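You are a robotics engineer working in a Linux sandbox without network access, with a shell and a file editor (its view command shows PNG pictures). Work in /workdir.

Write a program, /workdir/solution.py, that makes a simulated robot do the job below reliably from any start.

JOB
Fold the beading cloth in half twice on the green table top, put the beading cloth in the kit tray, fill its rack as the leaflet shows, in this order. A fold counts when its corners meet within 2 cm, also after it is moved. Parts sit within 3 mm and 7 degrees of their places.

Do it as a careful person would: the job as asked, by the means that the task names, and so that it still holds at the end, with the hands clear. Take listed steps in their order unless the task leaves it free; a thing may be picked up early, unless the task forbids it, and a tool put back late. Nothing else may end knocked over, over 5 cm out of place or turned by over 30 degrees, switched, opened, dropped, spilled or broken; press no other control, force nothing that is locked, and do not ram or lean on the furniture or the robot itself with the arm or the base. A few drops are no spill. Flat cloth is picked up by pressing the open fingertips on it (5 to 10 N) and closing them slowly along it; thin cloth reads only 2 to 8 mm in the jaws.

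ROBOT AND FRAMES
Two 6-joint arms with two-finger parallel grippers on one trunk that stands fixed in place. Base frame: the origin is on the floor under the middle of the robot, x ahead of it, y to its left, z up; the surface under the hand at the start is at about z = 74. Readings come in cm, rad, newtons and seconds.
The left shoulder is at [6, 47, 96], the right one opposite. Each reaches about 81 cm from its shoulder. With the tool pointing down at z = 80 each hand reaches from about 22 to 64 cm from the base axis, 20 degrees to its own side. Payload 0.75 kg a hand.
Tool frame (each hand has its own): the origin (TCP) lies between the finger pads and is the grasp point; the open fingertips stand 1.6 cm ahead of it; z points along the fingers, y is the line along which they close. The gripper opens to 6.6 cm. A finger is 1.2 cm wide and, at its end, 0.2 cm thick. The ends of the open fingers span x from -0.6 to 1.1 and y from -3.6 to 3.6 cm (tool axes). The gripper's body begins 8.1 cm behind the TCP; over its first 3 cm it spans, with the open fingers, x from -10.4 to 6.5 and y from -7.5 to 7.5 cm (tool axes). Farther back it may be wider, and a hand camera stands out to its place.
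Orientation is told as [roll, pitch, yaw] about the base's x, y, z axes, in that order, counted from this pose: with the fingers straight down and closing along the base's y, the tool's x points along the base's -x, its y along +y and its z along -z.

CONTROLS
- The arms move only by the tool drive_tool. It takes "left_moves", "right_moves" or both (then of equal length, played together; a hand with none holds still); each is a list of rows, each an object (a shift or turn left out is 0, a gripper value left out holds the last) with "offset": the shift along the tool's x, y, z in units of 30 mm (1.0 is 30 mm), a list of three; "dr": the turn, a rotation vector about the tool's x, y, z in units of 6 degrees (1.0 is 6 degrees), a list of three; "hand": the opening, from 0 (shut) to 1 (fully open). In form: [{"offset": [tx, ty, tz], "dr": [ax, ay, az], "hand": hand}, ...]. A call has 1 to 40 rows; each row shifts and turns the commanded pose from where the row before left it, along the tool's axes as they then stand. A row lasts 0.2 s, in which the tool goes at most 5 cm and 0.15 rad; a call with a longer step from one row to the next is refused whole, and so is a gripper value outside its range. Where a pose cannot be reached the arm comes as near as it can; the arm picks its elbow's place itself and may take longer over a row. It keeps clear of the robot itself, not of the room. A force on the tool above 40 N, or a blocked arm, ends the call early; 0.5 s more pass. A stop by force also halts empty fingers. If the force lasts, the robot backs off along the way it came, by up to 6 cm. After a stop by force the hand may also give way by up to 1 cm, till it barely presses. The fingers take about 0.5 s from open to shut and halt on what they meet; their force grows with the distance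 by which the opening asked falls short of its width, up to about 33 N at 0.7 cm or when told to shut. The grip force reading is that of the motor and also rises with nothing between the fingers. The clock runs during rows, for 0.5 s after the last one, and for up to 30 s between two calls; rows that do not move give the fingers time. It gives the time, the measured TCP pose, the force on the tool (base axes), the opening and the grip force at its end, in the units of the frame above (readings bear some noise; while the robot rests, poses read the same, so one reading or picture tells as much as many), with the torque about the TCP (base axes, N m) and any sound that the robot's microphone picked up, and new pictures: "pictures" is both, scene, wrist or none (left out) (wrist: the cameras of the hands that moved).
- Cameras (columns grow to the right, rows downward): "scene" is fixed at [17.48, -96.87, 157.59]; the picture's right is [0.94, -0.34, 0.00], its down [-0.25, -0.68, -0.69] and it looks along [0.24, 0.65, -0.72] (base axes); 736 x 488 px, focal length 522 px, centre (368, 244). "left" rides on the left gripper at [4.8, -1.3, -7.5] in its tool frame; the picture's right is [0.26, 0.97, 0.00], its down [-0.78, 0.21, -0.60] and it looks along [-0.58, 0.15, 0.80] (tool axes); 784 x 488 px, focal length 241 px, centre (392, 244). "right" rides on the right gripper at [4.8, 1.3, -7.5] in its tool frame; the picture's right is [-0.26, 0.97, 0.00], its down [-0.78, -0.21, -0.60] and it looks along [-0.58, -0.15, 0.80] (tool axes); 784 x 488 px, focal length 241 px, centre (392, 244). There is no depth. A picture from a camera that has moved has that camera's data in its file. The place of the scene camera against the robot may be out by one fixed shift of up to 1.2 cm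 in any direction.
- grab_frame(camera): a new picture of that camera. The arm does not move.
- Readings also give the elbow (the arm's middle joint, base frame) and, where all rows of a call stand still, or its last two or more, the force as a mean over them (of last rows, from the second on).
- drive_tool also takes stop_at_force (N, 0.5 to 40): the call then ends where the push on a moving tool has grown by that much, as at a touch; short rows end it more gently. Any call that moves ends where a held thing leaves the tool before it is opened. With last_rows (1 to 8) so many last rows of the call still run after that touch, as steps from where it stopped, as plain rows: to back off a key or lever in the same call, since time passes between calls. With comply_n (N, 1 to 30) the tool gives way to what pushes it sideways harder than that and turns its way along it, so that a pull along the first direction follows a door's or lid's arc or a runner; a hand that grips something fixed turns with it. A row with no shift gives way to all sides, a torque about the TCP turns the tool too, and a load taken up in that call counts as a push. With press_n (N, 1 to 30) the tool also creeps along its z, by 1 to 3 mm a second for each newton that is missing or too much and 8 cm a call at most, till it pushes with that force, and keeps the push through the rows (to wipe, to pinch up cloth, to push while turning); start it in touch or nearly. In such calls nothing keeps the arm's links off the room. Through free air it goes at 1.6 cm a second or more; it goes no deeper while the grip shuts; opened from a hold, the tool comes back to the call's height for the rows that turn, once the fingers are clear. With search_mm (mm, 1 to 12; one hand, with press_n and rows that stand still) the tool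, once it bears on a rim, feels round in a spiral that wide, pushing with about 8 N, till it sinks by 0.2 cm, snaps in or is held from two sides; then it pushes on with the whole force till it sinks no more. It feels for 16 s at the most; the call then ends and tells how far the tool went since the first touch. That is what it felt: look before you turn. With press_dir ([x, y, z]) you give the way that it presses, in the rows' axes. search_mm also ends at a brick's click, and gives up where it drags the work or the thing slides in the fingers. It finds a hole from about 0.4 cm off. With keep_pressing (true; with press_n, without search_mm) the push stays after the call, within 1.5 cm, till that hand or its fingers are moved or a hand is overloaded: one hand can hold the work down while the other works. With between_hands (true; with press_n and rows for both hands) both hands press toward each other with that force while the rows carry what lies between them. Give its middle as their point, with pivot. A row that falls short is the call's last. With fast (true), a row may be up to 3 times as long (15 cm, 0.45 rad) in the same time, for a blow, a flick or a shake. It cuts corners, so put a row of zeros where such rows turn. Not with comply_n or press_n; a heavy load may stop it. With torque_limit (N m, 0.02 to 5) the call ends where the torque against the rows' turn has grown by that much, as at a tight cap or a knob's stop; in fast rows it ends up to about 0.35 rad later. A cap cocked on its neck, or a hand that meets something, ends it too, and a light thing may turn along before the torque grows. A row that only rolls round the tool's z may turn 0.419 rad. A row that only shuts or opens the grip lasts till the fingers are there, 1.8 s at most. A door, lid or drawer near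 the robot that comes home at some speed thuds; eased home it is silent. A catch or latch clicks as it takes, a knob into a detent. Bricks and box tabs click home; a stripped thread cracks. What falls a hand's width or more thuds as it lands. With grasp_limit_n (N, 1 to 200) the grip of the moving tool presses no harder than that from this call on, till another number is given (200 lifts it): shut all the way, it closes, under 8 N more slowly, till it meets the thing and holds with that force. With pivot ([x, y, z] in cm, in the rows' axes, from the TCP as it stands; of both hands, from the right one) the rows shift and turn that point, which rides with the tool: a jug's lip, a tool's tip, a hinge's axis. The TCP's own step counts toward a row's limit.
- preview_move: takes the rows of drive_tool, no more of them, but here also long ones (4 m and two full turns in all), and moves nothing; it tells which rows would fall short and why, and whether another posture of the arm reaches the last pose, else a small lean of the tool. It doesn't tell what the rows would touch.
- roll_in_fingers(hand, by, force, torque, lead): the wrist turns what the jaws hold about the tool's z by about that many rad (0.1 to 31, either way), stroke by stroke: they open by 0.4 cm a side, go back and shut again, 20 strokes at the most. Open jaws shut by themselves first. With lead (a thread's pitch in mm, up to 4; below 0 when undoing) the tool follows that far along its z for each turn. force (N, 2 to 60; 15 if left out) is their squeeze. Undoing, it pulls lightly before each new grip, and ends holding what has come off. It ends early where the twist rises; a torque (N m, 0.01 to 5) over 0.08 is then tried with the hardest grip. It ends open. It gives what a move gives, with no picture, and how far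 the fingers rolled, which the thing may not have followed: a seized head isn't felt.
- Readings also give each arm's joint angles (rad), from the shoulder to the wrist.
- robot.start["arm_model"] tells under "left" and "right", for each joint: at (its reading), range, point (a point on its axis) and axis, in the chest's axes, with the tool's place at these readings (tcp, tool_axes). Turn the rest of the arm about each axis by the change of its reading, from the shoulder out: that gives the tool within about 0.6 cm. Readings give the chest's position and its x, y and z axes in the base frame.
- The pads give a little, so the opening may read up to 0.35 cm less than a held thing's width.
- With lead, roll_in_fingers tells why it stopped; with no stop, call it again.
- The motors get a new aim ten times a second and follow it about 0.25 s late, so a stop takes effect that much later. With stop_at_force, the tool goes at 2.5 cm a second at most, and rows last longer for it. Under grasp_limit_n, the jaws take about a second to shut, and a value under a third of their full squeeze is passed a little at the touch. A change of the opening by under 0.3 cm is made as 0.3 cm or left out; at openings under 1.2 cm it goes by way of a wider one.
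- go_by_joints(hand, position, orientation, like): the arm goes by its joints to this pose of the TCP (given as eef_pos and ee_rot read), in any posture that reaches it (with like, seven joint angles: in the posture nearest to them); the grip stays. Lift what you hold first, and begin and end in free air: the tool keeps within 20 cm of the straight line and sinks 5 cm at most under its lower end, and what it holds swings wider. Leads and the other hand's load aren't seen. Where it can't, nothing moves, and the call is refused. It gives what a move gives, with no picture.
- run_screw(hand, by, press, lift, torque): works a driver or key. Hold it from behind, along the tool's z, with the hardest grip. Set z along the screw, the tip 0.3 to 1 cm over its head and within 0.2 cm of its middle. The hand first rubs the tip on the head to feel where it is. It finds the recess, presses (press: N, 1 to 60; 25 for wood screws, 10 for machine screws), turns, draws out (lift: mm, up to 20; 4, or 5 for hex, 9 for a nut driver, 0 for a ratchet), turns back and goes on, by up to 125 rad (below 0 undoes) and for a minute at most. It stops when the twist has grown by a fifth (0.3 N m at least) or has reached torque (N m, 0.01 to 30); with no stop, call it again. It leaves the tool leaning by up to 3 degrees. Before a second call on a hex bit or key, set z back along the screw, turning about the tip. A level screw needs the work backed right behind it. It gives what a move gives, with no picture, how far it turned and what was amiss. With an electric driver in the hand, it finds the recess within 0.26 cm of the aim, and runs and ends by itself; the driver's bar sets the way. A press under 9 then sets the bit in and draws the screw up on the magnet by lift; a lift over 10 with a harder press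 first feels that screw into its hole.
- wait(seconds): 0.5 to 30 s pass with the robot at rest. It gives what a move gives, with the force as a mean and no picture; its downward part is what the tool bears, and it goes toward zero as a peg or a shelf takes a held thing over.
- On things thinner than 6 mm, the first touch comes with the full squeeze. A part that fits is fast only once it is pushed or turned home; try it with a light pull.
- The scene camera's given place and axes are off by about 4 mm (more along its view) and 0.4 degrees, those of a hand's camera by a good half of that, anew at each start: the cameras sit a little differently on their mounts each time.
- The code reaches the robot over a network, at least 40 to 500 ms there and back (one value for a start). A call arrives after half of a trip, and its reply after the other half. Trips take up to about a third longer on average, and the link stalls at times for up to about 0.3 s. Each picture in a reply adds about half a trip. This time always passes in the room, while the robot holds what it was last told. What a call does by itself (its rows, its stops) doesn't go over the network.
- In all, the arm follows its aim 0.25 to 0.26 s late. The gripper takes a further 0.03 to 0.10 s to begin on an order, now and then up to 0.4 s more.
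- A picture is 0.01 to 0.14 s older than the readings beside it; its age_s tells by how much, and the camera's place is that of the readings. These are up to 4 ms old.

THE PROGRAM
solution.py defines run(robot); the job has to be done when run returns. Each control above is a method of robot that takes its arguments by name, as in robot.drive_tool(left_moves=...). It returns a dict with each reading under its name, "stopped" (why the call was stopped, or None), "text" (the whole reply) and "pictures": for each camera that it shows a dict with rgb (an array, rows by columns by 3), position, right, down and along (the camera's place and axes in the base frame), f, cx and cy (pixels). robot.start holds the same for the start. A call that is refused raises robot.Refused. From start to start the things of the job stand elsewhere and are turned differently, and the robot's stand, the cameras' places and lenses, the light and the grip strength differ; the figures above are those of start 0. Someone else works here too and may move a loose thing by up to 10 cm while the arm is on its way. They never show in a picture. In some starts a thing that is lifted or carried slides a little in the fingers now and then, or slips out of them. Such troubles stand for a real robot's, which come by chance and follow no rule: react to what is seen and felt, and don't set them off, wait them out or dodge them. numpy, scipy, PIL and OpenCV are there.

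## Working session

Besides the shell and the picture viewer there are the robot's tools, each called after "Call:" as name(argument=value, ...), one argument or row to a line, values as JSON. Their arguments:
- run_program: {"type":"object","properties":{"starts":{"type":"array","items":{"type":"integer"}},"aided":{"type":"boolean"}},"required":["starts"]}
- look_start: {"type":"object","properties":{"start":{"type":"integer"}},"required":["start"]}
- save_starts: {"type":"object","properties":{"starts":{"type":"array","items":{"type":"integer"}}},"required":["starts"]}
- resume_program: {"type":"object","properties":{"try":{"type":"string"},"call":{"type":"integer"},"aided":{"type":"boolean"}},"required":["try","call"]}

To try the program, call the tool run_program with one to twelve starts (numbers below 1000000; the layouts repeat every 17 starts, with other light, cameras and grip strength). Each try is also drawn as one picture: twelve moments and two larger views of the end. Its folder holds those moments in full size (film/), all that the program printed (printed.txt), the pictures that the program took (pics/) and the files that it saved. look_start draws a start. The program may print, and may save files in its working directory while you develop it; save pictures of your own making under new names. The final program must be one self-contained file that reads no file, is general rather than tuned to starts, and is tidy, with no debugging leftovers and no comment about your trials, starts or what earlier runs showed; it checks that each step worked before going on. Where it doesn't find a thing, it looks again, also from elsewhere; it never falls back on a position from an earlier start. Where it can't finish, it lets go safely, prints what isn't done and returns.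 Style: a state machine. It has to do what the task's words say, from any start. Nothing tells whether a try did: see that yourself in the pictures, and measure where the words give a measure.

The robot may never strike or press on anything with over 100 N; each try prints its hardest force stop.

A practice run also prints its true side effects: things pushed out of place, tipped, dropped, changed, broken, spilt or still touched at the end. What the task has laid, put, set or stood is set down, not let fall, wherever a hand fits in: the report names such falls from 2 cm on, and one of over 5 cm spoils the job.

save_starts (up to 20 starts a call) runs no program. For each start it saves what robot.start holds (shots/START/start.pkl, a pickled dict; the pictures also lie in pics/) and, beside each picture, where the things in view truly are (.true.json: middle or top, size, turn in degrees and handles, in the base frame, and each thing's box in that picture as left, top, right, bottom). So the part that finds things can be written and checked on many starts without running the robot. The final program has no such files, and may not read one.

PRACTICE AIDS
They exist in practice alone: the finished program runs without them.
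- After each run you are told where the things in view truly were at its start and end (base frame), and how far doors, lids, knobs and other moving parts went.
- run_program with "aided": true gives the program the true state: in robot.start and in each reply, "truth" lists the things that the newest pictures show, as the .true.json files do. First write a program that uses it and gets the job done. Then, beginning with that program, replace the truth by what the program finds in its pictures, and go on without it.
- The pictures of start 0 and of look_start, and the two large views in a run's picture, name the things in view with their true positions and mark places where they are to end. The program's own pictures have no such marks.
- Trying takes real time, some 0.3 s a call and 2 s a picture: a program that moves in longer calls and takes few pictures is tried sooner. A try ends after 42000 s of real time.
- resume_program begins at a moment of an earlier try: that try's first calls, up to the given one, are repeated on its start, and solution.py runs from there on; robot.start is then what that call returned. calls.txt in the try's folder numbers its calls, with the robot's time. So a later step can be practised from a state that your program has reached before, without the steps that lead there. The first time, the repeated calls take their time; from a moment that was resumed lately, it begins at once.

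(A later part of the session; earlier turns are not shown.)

Call:
run_program(
  starts=[102,103,104,105,106,107,108,109,112,113,114,115],
  aided=true,
)

```text
start 102: the program ran to its end; ended at 277 s after 109 calls; force stops 0; side effects: none; picture: runs/031_start102/film.png
truly, at the start (base frame, cm): beading cloth middle [44.0, -3.5, 74.1], its own corners [[25.8, 11.6, 74.1], [28.9, -20.6, 74.1], [61.1, -18.0, 74.1], [58.0, 14.2, 74.1]], 100% lying open; green table top top [54.5, -2.0, 74.0], turned -90.0 degrees; kit tray top [50.0, -35.5, 74.5], turned -90.0 degrees; sample tube middle [43.9, 29.5, 77.2], turned -24.0 degrees; sample tube middle [60.3, 28.6, 77.2], turned 61.0 degrees; sample tube middle [33.1, 22.4, 77.2], turned 148.0 degrees; needle case middle [43.4, 19.3, 77.2], turned -96.0 degrees; thread bobbin middle [27.0, 18.9, 75.1], turned 99.0 degrees; thread bobbin middle [48.9, 23.3, 75.1], turned 152.0 degrees; beeswax cake middle [55.8, 21.7, 75.7], turned -166.0 degrees; kit tray middle [46.0, -35.5, 77.5], turned -90.0 degrees
truly, at the end (base frame, cm): beading cloth middle [48.5, -35.9, 75.0], its own corners [[40.3, -28.3, 74.8], [40.6, -28.5, 74.9], [40.5, -28.8, 75.1], [40.6, -28.8, 74.6]], 26% lying open; kit tray top [50.0, -35.5, 74.5], turned -90.0 degrees; sample tube middle [33.5, -25.6, 77.8], turned -24.0 degrees; sample tube middle [34.5, 0.2, 77.2], turned 19.0 degrees; sample tube middle [33.1, 22.4, 77.2], turned 148.0 degrees; needle case middle [43.4, 19.3, 77.2], turned -96.0 degrees; thread bobbin middle [27.0, 18.9, 75.1], turned 99.0 degrees; thread bobbin middle [48.9, 23.3, 75.1], turned 152.0 degrees; beeswax cake middle [55.8, 21.7, 75.7], turned -166.0 degrees; kit tray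 middle [46.0, -35.5, 77.5], turned -90.0 degrees
Stopping: the step 'seat' keeps failing.
Not done: put the green tube in the rack, put the blue tube in the rack, put the needle case in the rack, put the purple bobbin in the rack, put the black bobbin in the rack, put the wax in the rack.

start 103: the program ran to its end; ended at 100 s after 53 calls; force stops 0; side effects: none; picture: runs/031_start103/film.png
truly, at the start (base frame, cm): beading cloth middle [43.1, -0.8, 74.1], its own corners [[25.3, 14.8, 74.1], [27.6, -17.5, 74.1], [59.9, -15.7, 74.1], [57.5, 16.5, 74.1]], 100% lying open; green table top top [54.5, -2.0, 74.0], turned -90.0 degrees; kit tray top [50.0, -35.5, 74.5], turned -90.0 degrees; sample tube middle [45.4, 28.0, 77.2], turned -21.0 degrees; sample tube middle [46.6, 37.7, 77.2], turned -137.0 degrees; sample tube middle [60.1, 34.9, 77.2], turned 57.0 degrees; needle case middle [29.8, 27.4, 77.2], turned -75.0 degrees; thread bobbin middle [39.8, 34.6, 75.1], turned -140.0 degrees; thread bobbin middle [30.2, 40.5, 75.1], turned 169.0 degrees; beeswax cake middle [35.4, 22.7, 75.7], turned -44.0 degrees; kit tray middle [46.0, -35.5, 77.5], turned -90.0 degrees
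truly, at the end (base frame, cm): beading cloth middle [44.0, 0.6, 74.1], its own corners [[25.3, 14.9, 74.1], [29.9, -17.1, 74.1], [61.8, -12.9, 74.1], [57.1, 18.7, 74.1]], 100% lying open; green table top top [54.5, -2.0, 74.0], turned -90.0 degrees; kit tray top [50.0, -35.5, 74.5], turned -90.0 degrees; sample tube middle [45.4, 28.0, 77.2], turned -21.0 degrees; sample tube middle [46.6, 37.7, 77.2], turned -137.0 degrees; sample tube middle [60.1, 34.9, 77.2], turned 57.0 degrees; needle case middle [29.8, 27.4, 77.2], turned -75.0 degrees; thread bobbin middle [39.8, 34.6, 75.1], turned -140.0 degrees; thread bobbin middle [30.2, 40.5, 75.1], turned 169.0 degrees; beeswax cake middle [35.4, 22.7, 75.7], turned -44.0 degrees; kit tray middle [46.0, -35.5, 77.5], turned -90.0 degrees
Stopping: the step 'inspect cloth' keeps failing.
Not done: put the cloth in the tray, put the red tube in the rack, put the green tube in the rack, put the blue tube in the rack, put the needle case in the rack, put the purple bobbin in the rack, put the black bobbin in the rack, put the wax in the rack.

start 104: the program ran to its end; ended at 659 s after 254 calls; force stops 0; side effects: none; picture: runs/031_start104/film.png
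truly, at the start (base frame, cm): beading cloth middle [38.9, 1.9, 74.1], its own corners [[21.8, 18.2, 74.1], [22.9, -14.2, 74.1], [55.2, -13.7, 74.1], [54.1, 18.6, 74.1]], 100% lying open; green table top top [49.5, 3.0, 74.0], turned -90.0 degrees; kit tray top [45.0, -30.5, 74.5], turned -90.0 degrees; sample tube middle [32.9, 26.0, 77.2], turned 72.0 degrees; sample tube middle [52.4, 30.8, 77.2], turned -77.0 degrees; sample tube middle [32.3, 40.4, 77.2], turned -54.0 degrees; needle case middle [37.2, 35.8, 77.2], turned -64.0 degrees; thread bobbin middle [37.5, 29.0, 75.1], turned 85.0 degrees; thread bobbin middle [44.9, 41.6, 75.1], turned 65.0 degrees; beeswax cake middle [36.6, 55.4, 75.7], turned 62.0 degrees; kit tray middle [41.0, -30.5, 77.5], turned -90.0 degrees
truly, at the end (base frame, cm): beading cloth middle [43.0, -31.4, 75.0], its own corners [[35.4, -23.1, 74.8], [35.4, -23.4, 74.9], [35.6, -23.8, 75.3], [35.9, -23.8, 74.6]], 27% lying open; green table top top [49.5, 3.0, 74.0], turned -90.0 degrees; kit tray top [44.3, -31.0, 74.5], turned -92.0 degrees; sample tube middle [28.2, -20.4, 77.8], turned 84.0 degrees; sample tube middle [28.1, -24.2, 77.8], turned -95.0 degrees; sample tube middle [27.8, -28.1, 77.8], turned -71.0 degrees; needle case middle [27.7, -31.8, 77.8], turned -83.0 degrees; thread bobbin middle [27.5, -35.4, 77.5], turned 83.0 degrees; thread bobbin middle [27.5, -35.5, 79.7], turned 32.0 degrees; beeswax cake middle [27.5, -39.8, 76.3], turned 15.0 degrees; kit tray middle [40.3, -30.8, 77.5], turned -92.0 degrees; leaflet middle [69.4, -31.2, 87.3], turned -91.0 degrees
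Stopping: the step 'search' keeps failing.
Not done: put the wax in the rack.

start 105: the program ran to its end; ended at 508 s after 222 calls; force stops 0; side effects: none; picture: runs/031_start105/film.png
truly, at the start (base frame, cm): beading cloth middle [45.4, -3.2, 74.1], its own corners [[26.7, 11.4, 74.1], [30.9, -20.7, 74.1], [63.0, -17.2, 74.1], [58.8, 14.9, 74.1]], 100% lying open; green table top top [54.5, -2.0, 74.0], turned -90.0 degrees; kit tray top [50.0, -35.5, 74.5], turned -90.0 degrees; sample tube middle [42.2, 32.1, 77.2], turned 40.0 degrees; sample tube middle [35.0, 19.2, 77.2], turned -174.0 degrees; sample tube middle [40.8, 19.1, 77.2], turned 44.0 degrees; needle case middle [33.6, 35.0, 77.2], turned -117.0 degrees; thread bobbin middle [35.0, 44.6, 75.1], turned 138.0 degrees; thread bobbin middle [48.4, 41.5, 75.1], turned -67.0 degrees; beeswax cake middle [30.6, 26.5, 75.7], turned -24.0 degrees; kit tray middle [46.0, -35.5, 77.5], turned -90.0 degrees
truly, at the end (base frame, cm): beading cloth middle [48.9, -35.5, 75.0], its own corners [[40.8, -27.6, 74.8], [40.8, -28.2, 75.0], [41.0, -28.8, 75.1], [41.1, -28.0, 74.6]], 27% lying open; green table top top [54.5, -2.0, 74.0], turned -90.0 degrees; kit tray top [50.0, -35.5, 74.5], turned -90.0 degrees; sample tube middle [33.5, -25.5, 77.8], turned 21.0 degrees; sample tube middle [33.6, -29.5, 77.8], turned -160.0 degrees; sample tube middle [33.5, -33.4, 77.8], turned 54.0 degrees; needle case middle [33.6, -37.1, 77.8], turned -120.0 degrees; thread bobbin middle [33.5, -40.9, 77.5], turned 115.0 degrees; thread bobbin middle [33.6, -40.9, 79.7], turned -107.0 degrees; beeswax cake middle [33.6, -45.2, 76.3], turned -10.0 degrees; kit tray middle [46.0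, -35.5, 77.5], turned -90.0 degrees
The job is done.

start 106: the program ran to its end; ended at 212 s after 82 calls; force stops 0; side effects: none; picture: runs/031_start106/film.png
truly, at the start (base frame, cm): beading cloth middle [44.9, -0.8, 74.1], its own corners [[27.8, 15.5, 74.1], [28.8, -16.8, 74.1], [61.1, -16.4, 74.1], [60.1, 15.9, 74.1]], 100% lying open; green table top top [54.5, -2.0, 74.0], turned -90.0 degrees; kit tray top [50.0, -35.5, 74.5], turned -90.0 degrees; sample tube middle [32.6, 49.4, 77.2], turned -91.0 degrees; sample tube middle [34.0, 26.2, 77.2], turned 34.0 degrees; sample tube middle [37.0, 38.4, 77.2], turned -169.0 degrees; needle case middle [47.4, 19.1, 77.2], turned -80.0 degrees; thread bobbin middle [37.8, 47.8, 75.1], turned -40.0 degrees; thread bobbin middle [43.0, 23.6, 75.1], turned -31.0 degrees; beeswax cake middle [56.9, 22.9, 75.7], turned -15.0 degrees; kit tray middle [46.0, -35.5, 77.5], turned -90.0 degrees
truly, at the end (base frame, cm): beading cloth middle [49.0, -34.8, 75.0], its own corners [[41.0, -26.9, 74.8], [40.8, -27.7, 74.9], [40.8, -28.3, 75.1], [41.3, -27.2, 74.6]], 28% lying open; green table top top [54.5, -2.0, 74.0], turned -90.0 degrees; kit tray top [50.0, -35.5, 74.5], turned -90.0 degrees; sample tube middle [34.2, 0.1, 77.2], turned -153.0 degrees; sample tube middle [34.0, 26.2, 77.2], turned 34.0 degrees; sample tube middle [37.0, 38.4, 77.2], turned -169.0 degrees; needle case middle [47.4, 19.1, 77.2], turned -80.0 degrees; thread bobbin middle [37.8, 47.8, 75.1], turned -40.0 degrees; thread bobbin middle [43.0, 23.6, 75.1], turned -31.0 degrees; beeswax cake middle [56.9, 22.9, 75.7], turned -15.0 degrees; kit tray middle [46.0, -35.5, 77.5], turned -90.0 degrees
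Stopping: the step 'seat' keeps failing.
Not done: put the red tube in the rack, put the green tube in the rack, put the blue tube in the rack, put the needle case in the rack, put the purple bobbin in the rack, put the black bobbin in the rack, put the wax in the rack.

start 107: the program ran to its end; ended at 233 s after 102 calls; force stops 0; side effects: none; picture: runs/031_start107/film.png
truly, at the start (base frame, cm): beading cloth middle [44.7, -4.2, 74.1], its own corners [[28.2, 12.7, 74.1], [28.1, -19.7, 74.1], [60.4, -20.3, 74.1], [60.5, 11.9, 74.1]], 100% lying open; green table top top [54.5, -2.0, 74.0], turned -90.0 degrees; kit tray top [50.0, -35.5, 74.5], turned -90.0 degrees; sample tube middle [61.6, 25.1, 77.2], turned -39.0 degrees; sample tube middle [36.2, 20.5, 77.2], turned -32.0 degrees; sample tube middle [34.7, 45.3, 77.2], turned -157.0 degrees; needle case middle [44.9, 35.3, 77.2], turned -100.0 degrees; thread bobbin middle [27.2, 17.8, 75.1], turned -12.0 degrees; thread bobbin middle [55.8, 37.7, 75.1], turned -144.0 degrees; beeswax cake middle [32.0, 28.9, 75.7], turned 170.0 degrees; kit tray middle [46.0, -35.5, 77.5], turned -90.0 degrees
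truly, at the end (base frame, cm): beading cloth middle [49.1, -35.9, 75.0], its own corners [[41.2, -28.0, 74.8], [41.3, -28.2, 74.9], [41.2, -28.6, 75.1], [41.6, -28.6, 74.6]], 26% lying open; kit tray top [50.0, -35.5, 74.5], turned -90.0 degrees; sample tube middle [33.5, -25.4, 77.8], turned -54.0 degrees; sample tube middle [34.3, 0.1, 77.2], turned -48.0 degrees; sample tube middle [34.7, 45.3, 77.2], turned -157.0 degrees; needle case middle [44.9, 35.3, 77.2], turned -100.0 degrees; thread bobbin middle [27.2, 17.8, 75.1], turned -12.0 degrees; thread bobbin middle [55.8, 37.7, 75.1], turned -144.0 degrees; beeswax cake middle [32.0, 28.9, 75.7], turned 170.0 degrees; kit tray middle [46.0, -35.5, 77.5], turned -90.0 degrees; leaflet middle [74.2, -27.9, 87.3], turned -90.0 degrees
Stopping: the step 'seat' keeps failing.
Not done: put the green tube in the rack, put the blue tube in the rack, put the needle case in the rack, put the purple bobbin in the rack, put the black bobbin in the rack, put the wax in the rack.

start 108: the program ran to its end; ended at 794 s after 319 calls; force stops 0; side effects: none; picture: runs/031_start108/film.png
truly, at the start (base frame, cm): beading cloth middle [49.6, 0.8, 74.1], its own corners [[32.3, 16.8, 74.1], [33.8, -15.5, 74.1], [66.1, -14.5, 74.1], [64.5, 17.7, 74.1]], 100% lying open; green table top top [59.5, 3.0, 74.0], turned -90.0 degrees; kit tray top [55.0, -30.5, 74.5], turned -90.0 degrees; sample tube middle [60.6, 35.7, 77.2], turned -172.0 degrees; sample tube middle [32.8, 32.9, 77.2], turned -83.0 degrees; sample tube middle [41.4, 51.8, 77.2], turned -52.0 degrees; needle case middle [38.1, 35.2, 77.2], turned -90.0 degrees; thread bobbin middle [56.8, 44.3, 75.1], turned 25.0 degrees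; thread bobbin middle [52.5, 27.3, 75.1], turned -8.0 degrees; beeswax cake middle [34.6, 40.2, 75.7], turned -114.0 degrees; kit tray middle [51.0, -30.5, 77.5], turned -90.0 degrees
truly, at the end (base frame, cm): beading cloth middle [53.5, -30.9, 75.0], its own corners [[46.4, -22.3, 74.8], [46.5, -22.4, 74.9], [46.4, -22.8, 75.1], [46.6, -23.0, 74.6]], 27% lying open; green table top top [59.5, 3.0, 74.0], turned -90.0 degrees; kit tray top [54.2, -30.9, 74.5], turned -93.0 degrees; sample tube middle [38.3, -20.0, 77.8], turned 172.0 degrees; sample tube middle [38.1, -23.8, 77.8], turned -90.0 degrees; sample tube middle [37.8, -27.7, 77.8], turned -75.0 degrees; needle case middle [37.7, -31.5, 77.8], turned -95.0 degrees; thread bobbin middle [37.5, -35.1, 77.5], turned -8.0 degrees; thread bobbin middle [37.4, -35.1, 79.7], turned -16.0 degrees; beeswax cake middle [37.1, -39.4, 76.3], turned -133.0 degrees; kit tray middle [50.2, -30.7, 77.5], turned -93.0 degrees
Stopping: the step 'search' keeps failing.
Not done: put the wax in the rack.

start 109: the program ran to its end; ended at 535 s after 223 calls; force stops 0; side effects: none; picture: runs/031_start109/film.png
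truly, at the start (base frame, cm): beading cloth middle [46.6, -0.1, 74.1], its own corners [[28.6, 15.4, 74.1], [31.2, -16.9, 74.1], [63.5, -14.9, 74.1], [60.9, 17.3, 74.1]], 100% lying open; green table top top [54.5, -2.0, 74.0], turned -90.0 degrees; kit tray top [50.0, -35.5, 74.5], turned -90.0 degrees; sample tube middle [40.7, 50.4, 77.2], turned -14.0 degrees; sample tube middle [37.3, 21.2, 77.2], turned -54.0 degrees; sample tube middle [32.3, 37.8, 77.2], turned -124.0 degrees; needle case middle [42.7, 29.5, 77.2], turned -59.0 degrees; thread bobbin middle [55.3, 24.5, 75.1], turned -157.0 degrees; thread bobbin middle [45.2, 18.4, 75.1], turned -110.0 degrees; beeswax cake middle [29.3, 24.5, 75.7], turned 165.0 degrees; kit tray middle [46.0, -35.5, 77.5], turned -90.0 degrees
truly, at the end (base frame, cm): beading cloth middle [49.2, -36.1, 75.0], its own corners [[41.4, -28.1, 74.8], [41.2, -28.6, 74.9], [41.2, -29.1, 75.1], [41.9, -28.5, 74.6]], 26% lying open; green table top top [54.5, -2.0, 74.0], turned -90.0 degrees; kit tray top [50.0, -35.6, 74.5], turned -90.0 degrees; sample tube middle [33.5, -25.7, 77.8], turned -52.0 degrees; sample tube middle [33.5, -29.6, 77.8], turned -38.0 degrees; sample tube middle [33.5, -33.6, 77.8], turned -135.0 degrees; needle case middle [33.5, -37.2, 77.8], turned -62.0 degrees; thread bobbin middle [33.5, -40.9, 77.5], turned -150.0 degrees; thread bobbin middle [33.4, -40.9, 79.7], turned -103.0 degrees; beeswax cake middle [33.6, -45.3, 76.3], turned -173.0 degrees; kit tray middle [46.0, -35.6, 77.5], turned -90.0 degrees
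The job is done.

start 112: the program ran to its end; ended at 281 s after 142 calls; force stops 0; side effects: none; picture: runs/031_start112/film.png
truly, at the start (base frame, cm): beading cloth middle [51.6, 9.9, 74.1], its own corners [[33.6, 25.4, 74.1], [36.2, -6.9, 74.1], [68.5, -4.9, 74.1], [65.9, 27.3, 74.1]], 100% lying open; green table top top [59.5, 8.0, 74.0], turned -90.0 degrees; kit tray top [55.0, -25.5, 74.5], turned -90.0 degrees; sample tube middle [44.2, 35.5, 77.2], turned 123.0 degrees; sample tube middle [41.8, 28.5, 77.2], turned 164.0 degrees; sample tube middle [56.7, 31.7, 77.2], turned -134.0 degrees; needle case middle [33.1, 35.3, 77.2], turned -56.0 degrees; thread bobbin middle [35.2, 27.9, 75.1], turned 140.0 degrees; thread bobbin middle [59.7, 55.6, 75.1], turned 47.0 degrees; beeswax cake middle [36.7, 45.4, 75.7], turned -88.0 degrees; kit tray middle [51.0, -25.5, 77.5], turned -90.0 degrees
truly, at the end (base frame, cm): beading cloth middle [53.3, -26.2, 75.0], its own corners [[46.1, -17.7, 74.8], [45.2, -18.8, 74.9], [45.3, -19.1, 75.0], [46.5, -18.2, 74.6]], 27% lying open; green table top top [59.5, 8.0, 74.0], turned -90.0 degrees; kit tray top [55.0, -25.5, 74.5], turned -90.0 degrees; sample tube middle [40.9, 13.4, 77.2], turned 97.0 degrees; sample tube middle [41.8, 28.5, 77.2], turned 164.0 degrees; sample tube middle [56.7, 31.7, 77.2], turned -134.0 degrees; needle case middle [33.1, 35.3, 77.2], turned -56.0 degrees; thread bobbin middle [35.2, 27.9, 75.1], turned 140.0 degrees; thread bobbin middle [59.7, 55.6, 75.1], turned 47.0 degrees; beeswax cake middle [36.7, 45.4, 75.7], turned -88.0 degrees; kit tray middle [51.0, -25.5, 77.5], turned -90.0 degrees; leaflet middle [79.0, -28.1, 87.3], turned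 -91.0 degrees
Stopping: the step 'search' keeps failing.
Not done: put the red tube in the rack, put the green tube in the rack, put the blue tube in the rack, put the needle case in the rack, put the purple bobbin in the rack, put the black bobbin in the rack, put the wax in the rack.

start 113: the program ran to its end; ended at 503 s after 233 calls; force stops 0; side effects: none; picture: runs/031_start113/film.png
truly, at the start (base frame, cm): beading cloth middle [49.6, 0.0, 74.1], its own corners [[32.2, 16.0, 74.1], [33.8, -16.3, 74.1], [66.1, -15.3, 74.1], [64.5, 16.9, 74.1]], 100% lying open; green table top top [59.5, -2.0, 74.0], turned -90.0 degrees; kit tray top [55.0, -35.5, 74.5], turned -90.0 degrees; sample tube middle [58.2, 32.4, 77.2], turned -90.0 degrees; sample tube middle [47.4, 26.0, 77.2], turned 60.0 degrees; sample tube middle [41.1, 42.5, 77.2], turned -151.0 degrees; needle case middle [42.4, 28.0, 77.2], turned -74.0 degrees; thread bobbin middle [36.5, 36.3, 75.1], turned 29.0 degrees; thread bobbin middle [63.4, 44.1, 75.1], turned 97.0 degrees; beeswax cake middle [38.1, 26.0, 75.7], turned -96.0 degrees; kit tray middle [51.0, -35.5, 77.5], turned -90.0 degrees
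truly, at the end (base frame, cm): beading cloth middle [53.2, -35.8, 75.0], its own corners [[45.0, -28.0, 74.8], [45.2, -28.5, 74.9], [45.1, -29.3, 75.1], [45.5, -28.4, 74.6]], 27% lying open; green table top top [59.5, -2.0, 74.0], turned -90.0 degrees; kit tray top [54.6, -35.8, 74.5], turned -91.0 degrees; sample tube middle [38.3, -25.5, 77.8], turned -98.0 degrees; sample tube middle [38.3, -29.4, 77.8], turned 58.0 degrees; sample tube middle [38.2, -33.4, 77.8], turned 179.0 degrees; needle case middle [38.1, -37.0, 77.8], turned -117.0 degrees; thread bobbin middle [38.0, -40.8, 77.5], turned 12.0 degrees; thread bobbin middle [38.0, -40.7, 79.7], turned 97.0 degrees; beeswax cake middle [38.0, -45.1, 76.3], turned -101.0 degrees; kit tray middle [50.6, -35.8, 77.5], turned -91.0 degrees
The job is done.

start 114: the program ran to its end; ended at 620 s after 226 calls; force stops 0; side effects: none; picture: runs/031_start114/film.png
truly, at the start (base frame, cm): beading cloth middle [38.5, -6.9, 74.1], its own corners [[20.7, 8.8, 74.1], [22.9, -23.5, 74.1], [55.2, -21.9, 74.1], [53.0, 10.3, 74.1]], 100% lying open; green table top top [49.5, -7.0, 74.0], turned -90.0 degrees; kit tray top [45.0, -40.5, 74.5], turned -90.0 degrees; sample tube middle [52.0, 35.1, 77.2], turned 145.0 degrees; sample tube middle [37.5, 31.7, 77.2], turned -78.0 degrees; sample tube middle [56.3, 22.1, 77.2], turned -84.0 degrees; needle case middle [26.5, 13.1, 77.2], turned -75.0 degrees; thread bobbin middle [36.5, 18.6, 75.1], turned 109.0 degrees; thread bobbin middle [37.9, 14.0, 75.1], turned 4.0 degrees; beeswax cake middle [45.7, 24.8, 75.7], turned 29.0 degrees; kit tray middle [41.0, -40.5, 77.5], turned -90.0 degrees
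truly, at the end (base frame, cm): beading cloth middle [44.1, -40.2, 75.0], its own corners [[35.8, -32.6, 74.8], [35.8, -32.8, 74.9], [36.0, -33.3, 75.1], [36.4, -33.1, 74.6]], 27% lying open; kit tray top [45.0, -40.5, 74.5], turned -90.0 degrees; sample tube middle [28.5, -30.4, 77.8], turned 127.0 degrees; sample tube middle [28.6, -34.3, 77.8], turned -80.0 degrees; sample tube middle [28.6, -38.2, 77.8], turned -85.0 degrees; needle case middle [28.6, -41.9, 77.8], turned -46.0 degrees; thread bobbin middle [28.6, -45.7, 77.5], turned 122.0 degrees; thread bobbin middle [28.5, -45.7, 79.7], turned 19.0 degrees; beeswax cake middle [28.5, -49.8, 76.3], turned 29.0 degrees; kit tray middle [41.0, -40.4, 77.5], turned -90.0 degrees; leaflet middle [69.3, -39.0, 87.3], turned -91.0 degrees
The job is done.

start 115: the program ran to its end; ended at 302 s after 181 calls; force stops 0; side effects: none; picture: runs/031_start115/film.png
truly, at the start (base frame, cm): beading cloth middle [46.6, 9.9, 74.1], its own corners [[28.6, 25.4, 74.1], [31.2, -6.9, 74.1], [63.5, -4.9, 74.1], [60.9, 27.3, 74.1]], 100% lying open; green table top top [54.5, 8.0, 74.0], turned -90.0 degrees; kit tray top [50.0, -25.5, 74.5], turned -90.0 degrees; sample tube middle [63.4, 32.3, 77.2], turned -65.0 degrees; sample tube middle [36.7, 34.4, 77.2], turned 143.0 degrees; sample tube middle [28.7, 40.2, 77.2], turned -104.0 degrees; needle case middle [35.3, 43.7, 77.2], turned -66.0 degrees; thread bobbin middle [43.2, 38.9, 75.1], turned -78.0 degrees; thread bobbin middle [30.2, 34.4, 75.1], turned 158.0 degrees; beeswax cake middle [59.2, 39.1, 75.7], turned -39.0 degrees; kit tray middle [46.0, -25.5, 77.5], turned -90.0 degrees
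truly, at the end (base frame, cm): beading cloth middle [47.4, -25.6, 75.0], its own corners [[39.7, -17.4, 74.8], [39.6, -18.1, 75.0], [39.5, -18.8, 75.2], [40.1, -17.7, 74.6]], 26% lying open; green table top top [54.5, 8.0, 74.0], turned -90.0 degrees; kit tray top [50.0, -25.5, 74.5], turned -90.0 degrees; sample tube middle [35.2, -1.1, 77.2], turned -112.0 degrees; sample tube middle [36.7, 34.4, 77.2], turned 143.0 degrees; needle case middle [35.3, 43.7, 77.2], turned -66.0 degrees; thread bobbin middle [30.2, 34.4, 75.1], turned 158.0 degrees; kit tray middle [46.0, -25.5, 77.5], turned -90.0 degrees; leaflet middle [74.5, -28.5, 87.3], turned -89.0 degrees
Stopping: the step 'search' keeps failing.
Not done: put the red tube in the rack, put the green tube in the rack, put the blue tube in the rack, put the needle case in the rack, put the purple bobbin in the rack, put the black bobbin in the rack, put the wax in the rack.
```

```bash
cd /workdir && cat > lg.sh <<'E'
#!/bin/bash
# lg.sh RUN START from-regex [n] [filter]
awk -v pat="$3" '$0~pat{f=1} f' runs/$1_start$2/log.txt | grep -v -E "STATE NEXT|${5:-zzzz}" | head -${4:-30} | sed -e 's/  */ /g' -e 's/ w[0-9]* n/ n/' -e 's/ pictures//' -e 's/ press_dir//' -e 's/array//g' | cut -c1-165
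E
chmod +x lg.sh; echo 102; ./lg.sh 031 102 "STATE SEAT green" 14; echo 106;  ./lg.sh 031 106 "STATE SEAT red" 14; echo 107;  ./lg.sh 031 107 "STATE SEAT green" 10; echo 103; ./lg.sh 031 103 "STATE FIRST" 30 "view|settle"; grep -h SITS runs/031_*/log.txt | grep -E "wax|needle"
```

```text
102
STATE SEAT green tube
 [90] t231.2 n16 r [ 35.6 -29.1 88.07] -0.36 F2.4 T-0.02 o2.2 g28.9 
 held? 0.69 of 0.00
 held [0.12 0.01 5.1 ] [ 0.79 -0.08] 0.70 0.59
 view right (116, 122, 143) 50 0.92 [-0.05 -0.02 0.02] [-0. -0.01 -0.09] [ 0. 0.05 -0. ]
 [91] t233.6 n6 r [ 33.29 -29.18 82.37] 0.00 F2.8 T-0.01 o2.2 g29.1 
 settle {'r': (([-0.02, -0.1 , 0.02]), ([ 0.24, -0.08, -0.09]))}
 held? 0.43 of 0.70
 view right (77, 79, 119) 34 0.79 [ 0.02 0.01 -0.01] [ 0.02 0.06 -0.09] [ 0. -0.02 0. ]
OVER [0.08 0.13 2.6 ] [0.15 0.21]
 [92] t235.6 n5 r [ 33.26 -29.39 82.41] -0.37 F2.4 T-0.04 o2.2 g28.8 
 settle {'r': (([ 0.01, 0.1 , -0.02]), ([ 0.01, 0.29, -0.12]))}
 held? 0.41 of 0.70
 view right (76, 80, 135) 35 0.75 [0.04 0.03 0.05] [-0.03 0.05 -0.02] [ 0.01 -0.02 0. ]
106
STATE SEAT red tube
 [63] t166.0 n15 r [ 35.64 -24.95 88.18] 0.06 F2.2 T-0.06 o2.22 g23.6 
 held? 0.64 of 0.00
 held [ 0.21 -0.04 5.19] [-0.08 0.34] 0.67 0.51
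 view right (128, 133, 151) 54 0.97 [-0.01 0.04 -0.01] [ 0.15 -0.04 -0.14] [ 0.09 -0.04 0. ]
 [64] t168.4 n6 r [ 33.76 -25.27 82.67] 0.40 F3.7 T-0.04 o2.22 g24.0 
 settle {'r': (([-0.08, -0.02, -0.18]), ([ 0.14, -0.05, -0.27]))}
 held? 0.36 of 0.67
 view right (112, 116, 140) 41 0.90 [ 0.03 0.03 -0.02] [-0.05 0.2 -0.05] [-0. 0.01 -0. ]
STATE SEAT red tube
 [65] t170.9 n7 r [ 35.79 -25.35 87.83] 0.50 F2.6 T-0.03 o2.22 g23.6 
 held? 0.65 of 0.67
 view right (130, 136, 154) 57 0.96 [-0.01 -0. -0. ] [ 0.1 -0.21 0.01] [0.04 0. 0. ]
 [66] t173.2 n6 r [ 33.88 -25.16 82.54] -0.17 F3.0 T-0.04 o2.22 g23.7 
107
STATE SEAT green tube
 [84] t194.3 n16 r [ 35.48 -29.28 87.91] -0.30 F2.7 T-0.07 o2.17 g33.0 
 held? 0.45 of 0.00
 held [-0.06 0. 5.05] [ 1.16 -0.08] 0.74 0.70
 view right (116, 120, 149) 51 0.89 [-0. -0. 0.05] [-0.09 -0.01 -0.03] [ 0.02 -0. 0. ]
 [85] t196.4 n6 r [ 33.38 -29.38 82.32] -0.46 F3.2 T-0.06 o2.17 g33.1 
 settle {'r': (([-0.03, -0.08, 0.03]), ([0.02, 0.38, 0.18]))}
 held? 0.38 of 0.74
 view right (75, 80, 125) 36 0.83 [ 0.06 -0.03 0.08] [-0.14 0.09 -0.05] [-0.01 -0.01 0. ]
STATE SEAT green tube
103
SITS needle case [ 0.05  0.31 -0.09] [ 0.08 -3.09] 0.65 4.9/5.2
SITS wax [0. 0. 0.] [0. 0.] 0.00 3.4/13.5
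SITS needle case [0.09 0.28 0.03] [-0.8  -3.39] 0.72 4.3/5.2
SITS wax [ 0.08  0.08 -0.3 ] [ 0.29 -3.49] 0.70 12.3/13.0
SITS needle case [0.05 0.24 0.01] [-0.64 -3.51] 0.74 4.2/5.1
SITS wax [0. 0. 0.] [0. 0.] 0.00 3.6/13.4
SITS needle case [ 0.06  0.32 -0.03] [-0.02 -3.58] 0.76 3.2/5.4
SITS wax [ 0.1  -0.03 -0.16] [ 1.41 -3.82] 0.61 12.7/12.9
SITS needle case [-0.02  0.08 -0.09] [ 0.5  -0.97] 0.64 3.8/5.9
SITS wax [-0.31  0.18 -0.13] [-0.77 -1.87] 0.34 12.3/13.1
SITS needle case [ 0.12  0.26 -0.02] [-0.19 -2.54] 0.67 4.5/5.3
SITS wax [ 0.12  0.18 -0.14] [ 0.86 -1.05] 0.68 12.8/13.2
```

```bash
cd /workdir && echo 112; ./lg.sh 031 112 "STATE STAND red" 26 "settle|view"; echo 115; ./lg.sh 031 115 "STATE STAND red" 22 "settle|view"
```

```text
112
STATE STAND red tube
 [128] t255.7 n19 l [41.12 34.25 91.02] -6.77 F-3.9 T-0.01 o2.34 g32.8 
 held? 0.11 of 0.00
 [129] t259.5 n26 l [38.48 14.46 86.35] -6.62 F-0.1 T0.06 o2.34 g33.0 
 [130] t263.8 n18 l [38.93 14.12 82.86] -6.50 F2.9 T-0.04 o2.34 g33.2 press_n 
 [131] t266.1 n9 l [39.01 13.99 81.54] -6.47 F8.4 T-0.11 o2.34 g33.1 press_n 
STOOD red tube [38.75 13.47 73.86] [0.07 1.26]
 [132] t267.6 n2 l [38.89 14.11 81.12] -6.45 F2.8 T-0.02 o4.64 g0.0 
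 [133] t269.0 n4 l [38.37 14.52 84.38] -6.59 F-4.4 T0.08 o4.64 g0.0 
 found blue tube [52.64 31.79] 0.8; red tube [38.71 14.13] 0.7;
STATE PICK red tube
 [134] t271.2 n6 l [37.99 14.75 84.59] -6.74 F-2.2 T-0.07 o4.64 g0.1 
 found green tube [39.27 30.03] 1.0; red tube [38.49 14.28] 0.9; blue tube [52.89 31.88] 0.8;
 [135] t272.8 n6 l [38.03 14.75 84.65] -6.60 F-1.8 T0.05 o4.64 g0.0 
 [136] t273.6 n5 l [38.26 14.56 85.01] -6.68 F-3.8 T-0.02 o4.64 g0.1 
 [137] t274.6 n4 l [39.06 13.94 84.61] -6.39 F3.0 T0.07 o4.64 g0.1 
AT red tube left [ 0.37 -0.2 5.17] 0.49
 [138] t275.5 n3 l [39.1 13.92 82.95] -6.25 F2.9 T-0.04 o4.64 g0.1 
 [139] t276.7 n2 l [39.07 13.98 82.79] -6.25 F1.7 T0.05 o0.0 g26.4 
 [140] t278.1 n2 l [38.94 14.11 82.66] -6.21 F1.7 T0.03 o4.69 g0.1 
 [141] t279.3 n3 l [38.52 14.34 85.23] -6.56 F-4.9 T-0.07 o4.69 g0.1 
STATE SEARCH red tube
 [142] t280.9 n7 l [37.5 15.55 85.93] -6.64 F-2.7 T-0.07 o4.99 g0.2 r [ 34.92 -27.34 95.24] 0.46 F0.0 T-0.02 o5.81 g0.1 
UNDONE ['put the red tube in the rack', 'put the green tube in the rack', 'put the blue tube in the rack', 'put the needle case in the rack', 'put the purple bobbin 
115
STATE STAND red tube
 [84] t169.8 n22 l [34.1 0.3 83.22] -3.06 F3.0 T0.03 o2.33 g33.2 
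 held? 0.27 of 0.00
 held [0.3 0.17 7.45] [-2.87 -2.56] 0.32 0.58
 [85] t171.0 n3 l [35.39 0.52 83.48] -2.70 F1.6 T0.05 o2.33 g32.6 
 [86] t174.2 n13 l [35.49 0.38 82.08] -2.66 F6.5 T-0.09 o2.33 g32.9 press_n 
 [87] t176.1 n6 l [35.49 0.38 82.08] -2.66 F5.3 T-0.08 o2.33 g33.4 press_n 
STOOD red tube [35.29 0.38 74.62] [ 0.75 -1.18]
 [88] t178.2 n2 l [35.51 0.37 82. ] -2.66 F0.2 T0.02 o4.62 g0.0 
 [89] t179.8 n5 l [35.03 0.98 83.95] -2.93 F-5.4 T0.06 o4.62 g0.1 
 found red tube [35.38 0.15] 0.9; needle case [ 39.67 -12.34] LYING 0.8;
STATE PICK red tube
 [90] t182.0 n14 r [ 33.14 -26.33 94.15] 0.99 F0.0 T0.03 o5.05 g0.0 l [34.72 1.64 84.11] -3.43 F-2.6 T-0.06 o4.62 g0.0 
 found red tube [34.99 -0.89] 1.6;
 [91] t187.2 n16 r [37.22 -7.82 88.36] -2.02 F8.6 T-1.51 o4.88 g0.0 
 [92] t188.1 n8 r [37.29 -7.77 88.34] -2.14 F8.8 T-1.16 o4.9 g0.0 
 [93] t188.9 n7 r [37.29 -7.76 88.33] -2.14 F7.2 T-1.17 o4.9 g0.2 
AT red tube right [-4.66 5.14 8.71] 0.55
 [94] t190.2 n3 r [37.52 -7.31 87.92] -1.80 F11.9 T-0.88 o4.95 g0.1 
 [95] t191.0 n7 r [37.51 -7.3 87.87] -1.69 F12.3 T-0.96 o4.95 g0.1 
 [96] t191.9 n7 r [37.51 -7.3 87.86] -1.68 F10.3 T-0.91 o4.95 g0.1 
 [97] t192.7 n7 r [37.51 -7.3 87.85] -1.68 F10.9 T-0.90 o4.95 g0.0 
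```

```bash
cd /workdir && ./lg.sh 031 115 "STATE PICK red" 22 "view"; echo; ./lg.sh 031 112 "STATE PICK red" 30 "view|settle"; echo; grep -E "^(STATE|CLOTH|EVENT|own|look|table)" runs/031_start103/log.txt | sed -e 's/  */ /g' | cut -c1-150 | head -24; ls runs/031_start115 | grep -v pkl; sed -n 80,92p runs/031_start115/calls.txt
```

```text
STATE PICK red tube
 [64] t138.0 n13 l [34.62 21.82 85.43] -32.92 F-4.3 T0.00 o1.5 g0.0 r [ 44.28 -30.37 90.45] 9.40 F-0.5 T-0.04 o5.05 g0.2 
 found black bobbin [28.54 33.36] 1.6; red tube [58.49 29.26] 1.0;
 [65] t139.8 n15 l [35.75 22.24 85.56] -32.77 F0.4 T0.02 o1.5 g0.1 
 settle {'l': (([22.98, 6.96, -1.56]), ([ 35.29, 4.82, -37.31]))}
 [66] t140.6 n14 l [36.27 22.38 85.45] -32.26 F-1.8 T-0.04 o1.5 g0.0 
 settle {'l': (([22.46, 6.82, -1.45]), ([ 34.64, 4.68, -35.41]))}
 [67] t141.5 n13 l [37.16 22.75 85.03] -31.72 F0.7 T0.01 o1.5 g0.1 
AT red tube left [-19.64 12.5 5.62] 0.36
 [68] t142.5 n9 l [37.09 22.74 84.94] -31.37 F2.2 T0.01 o1.5 g0.1 
 [69] t145.9 n14 l [52.08 39.3 78.45] -31.84 F2.1 T0.07 o1.5 g0.1 
 settle {'l': (([ 7.28, -9.56, 5.55]), ([ 34.15, 4.13, -33.99]))}
 [70] t147.4 n11 l [55.61 35.06 81.71] -16.86 F2.2 T0.04 o1.5 g0.1 
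 settle {'l': (([ 3.75, -5.32, 2.29]), ([ 17.52, 1.77, -16.34]))}
 [71] t148.2 n6 l [55.96 34.77 81.43] -15.65 F2.3 T0.02 o1.5 g0.1 
AT red tube left [-6.91 -3.36 2.02] 0.00
 [72] t149.4 n4 l [55.9 34.9 82.62] -10.85 F1.1 T0.02 o1.5 g0.1 
 [73] t150.5 n8 l [58.27 33.88 83.24] -11.18 F0.3 T-0.04 o1.5 g0.0 
 settle {'l': (([ 3.49, -4.14, 0.76]), ([11.72, 1.15, -7.33]))}
 [74] t151.3 n7 l [58.84 33.44 83.62] -10.43 F0.0 T0.03 o1.5 g0.1 
 settle {'l': (([ 2.93, -3.69, 0.38]), ([10.92, 0.86, -5.87]))}
 [75] t152.2 n5 l [59.22 32.94 83.03] -9.31 F1.2 T0.00 o1.5 g0.0 

STATE PICK red tube
 [92] t211.9 n10 l [38.23 31.7 88.2 ] -24.63 F0.5 T0.01 o5.8 g0.0 
 found green tube [38.46 27.28] 1.4; wax [33.74 44.25] 1.3; red tube [40.85 34.17] 1.3; blue tube [51.92 30.03] 1.0; needle case [30.09 34.46] 1.0;
 [93] t213.8 n9 l [38.86 32.43 87.6 ] -20.92 F0.4 T0.04 o5.8 g0.1 
 [94] t214.8 n9 l [39.49 33.16 87.16] -17.52 F0.4 T0.08 o5.8 g0.0 
 [95] t216.1 n6 l [40.38 33.94 83.28] -9.42 F1.3 T0.03 o5.8 g0.0 
AT red tube left [-0.89 1.33 3.9 ] 0.56
 [96] t217.0 n3 l [40.4 34.01 83.39] -8.70 F1.1 T0.07 o5.8 g0.1 
 [97] t218.6 n5 l [41.64 34.94 82.51] -8.64 F1.8 T0.04 o5.8 g0.0 
 [98] t219.6 n6 l [41.46 35.07 83.48] -5.68 F-4.4 T0.05 o5.8 g0.0 
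 [99] t220.5 n4 l [41.79 34.84 83.5 ] -5.50 F1.2 T0.02 o5.8 g0.1 
AT red tube left [0.18 0.35 4.15] 0.57
 [100] t221.4 n3 l [41.78 34.63 82.52] -5.55 F2.4 T-0.05 o5.8 g0.1 
 [101] t222.7 n2 l [41.81 34.62 82.51] -5.55 F0.5 T0.07 o0.0 g24.5 
 [102] t223.9 n2 l [41.83 34.62 82.51] -5.50 F2.3 T0.02 o4.58 g0.1 
 [103] t225.1 n3 l [41.42 34.64 85.58] -5.78 F-4.7 T-0.04 o4.58 g0.0 
STATE SEARCH red tube
 [104] t226.4 n10 l [41.4 34.51 85.58] -5.90 F-1.1 T0.05 o4.99 g0.1 
 found red tube [41.27 35.37] 1.4; green tube [38.88 28.35] 1.3; blue tube [52.4 31.99] 0.9;
STATE PICK red tube
 [105] t228.6 n6 l [41.31 34.51 85.58] -5.76 F-0.7 T0.03 o4.58 g0.0 
 found green tube [38.86 28.35] 1.3; red tube [41.25 35.38] 1.3; blue tube [55.05 31.51] LYING 0.9;
 [106] t229.9 n5 l [41.3 34.5 85.59] -5.76 F-0.9 T0.00 o4.58 g0.0 
 [107] t230.7 n5 l [41.3 34.5 85.59] -5.76 F-1.4 T0.04 o4.58 g0.0 
 [108] t231.7 n5 l [41.5 34.33 84.63] -5.75 F2.6 T-0.08 o4.58 g0.0 
AT red tube left [0.15 0.92 5.21] 0.62
 [109] t232.7 n2 l [41.47 34.32 84.61] -5.74 F2.0 T-0.07 o4.58 g0.0 
 [110] t234.3 n5 l [41.49 35.02 83.56] -5.98 F2.2 T0.07 o4.58 g0.1 
 [111] t235.1 n5 l [41.41 35.02 83.55] -5.96 F0.7 T0.07 o4.58 g0.1 
 [112] t235.9 n4 l [41.46 35.09 83.15] -5.89 F3.1 T0.07 o4.58 g0.0 

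STATE CALIBRATE 
STATE FIND_TRAY 
table [54.02 -2.73 -0.02] tray [ 29.32 -35.38 -0.01]
STATE INSPECT_CLOTH 
CLOTH None [21.99 21.18] 322 [36.15 6.24 74.1 ] [40.79 3.73 74.1 ] [1 1 0 0]
look0 TRUE [[25.3, 14.8, 74.1], [27.6, -17.5, 74.1], [59.9, -15.7, 74.1], [57.5, 16.5, 74.1]] 74.3 1.0
STATE INSPECT_CLOTH 
CLOTH None [29.53 22.54] 448 [41.89 5.56 74.8 ] [36.15 6.24 74.1 ] [0 0 0 1]
look2 TRUE [[25.3, 14.8, 74.1], [27.6, -17.5, 74.1], [59.9, -15.7, 74.1], [57.5, 16.5, 74.1]] 74.3 1.0
STATE INSPECT_CLOTH 
CLOTH None [26.61 15.92] 232 [42.26 7.52 74.3 ] [41.89 5.56 74.8 ] [0 0 0 1]
look1 TRUE [[25.3, 14.8, 74.1], [27.6, -17.5, 74.1], [59.9, -15.7, 74.1], [57.5, 16.5, 74.1]] 74.3 1.0
STATE INSPECT_CLOTH 
CLOTH None [23.74 20.09] 341 [43.75 5.52 74.8 ] [42.26 7.52 74.3 ] [0 0 0 1]
look2 TRUE [[25.3, 14.8, 74.1], [27.6, -17.5, 74.1], [59.9, -15.7, 74.1], [57.5, 16.5, 74.1]] 74.3 1.0
STATE INSPECT_CLOTH 
CLOTH None [22.63 20.89] 343 [44.77 5. 74.8 ] [43.75 5.52 74.8 ] [0 0 0 1]
look2 TRUE [[25.3, 14.8, 74.1], [27.6, -17.5, 74.1], [59.9, -15.7, 74.1], [57.5, 16.5, 74.1]] 74.3 1.0
STATE INSPECT_CLOTH 
CLOTH None [21.26 16.55] 262 [46.61 8.22 74.8 ] [44.77 5. 74.8 ] [0 0 0 1]
look2 TRUE [[25.3, 14.8, 74.1], [27.6, -17.5, 74.1], [59.9, -15.7, 74.1], [57.5, 16.5, 74.1]] 74.3 1.0
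STATE INSPECT_CLOTH 
CLOTH None [19.13 19.77] 267 [47.01 6.89 74.8 ] [46.61 8.22 74.8 ] [0 0 0 0]
look2 TRUE [[25.3, 14.8, 74.1], [27.6, -17.5, 74.1], [59.9, -15.7, 74.1], [57.5, 16.5, 74.1]] 74.3 1.0
calls.txt
film
film.png
log.txt
pics
printed.txt
solution.py
80 161.1 s drive_tool
81 162.5 s drive_tool
82 163.5 s drive_tool
83 164.8 s drive_tool
84 169.8 s drive_tool
85 171.0 s drive_tool
86 174.2 s drive_tool
87 176.1 s drive_tool
88 178.2 s drive_tool
89 179.8 s drive_tool
90 182.0 s drive_tool
91 187.2 s drive_tool
92 188.1 s drive_tool
```

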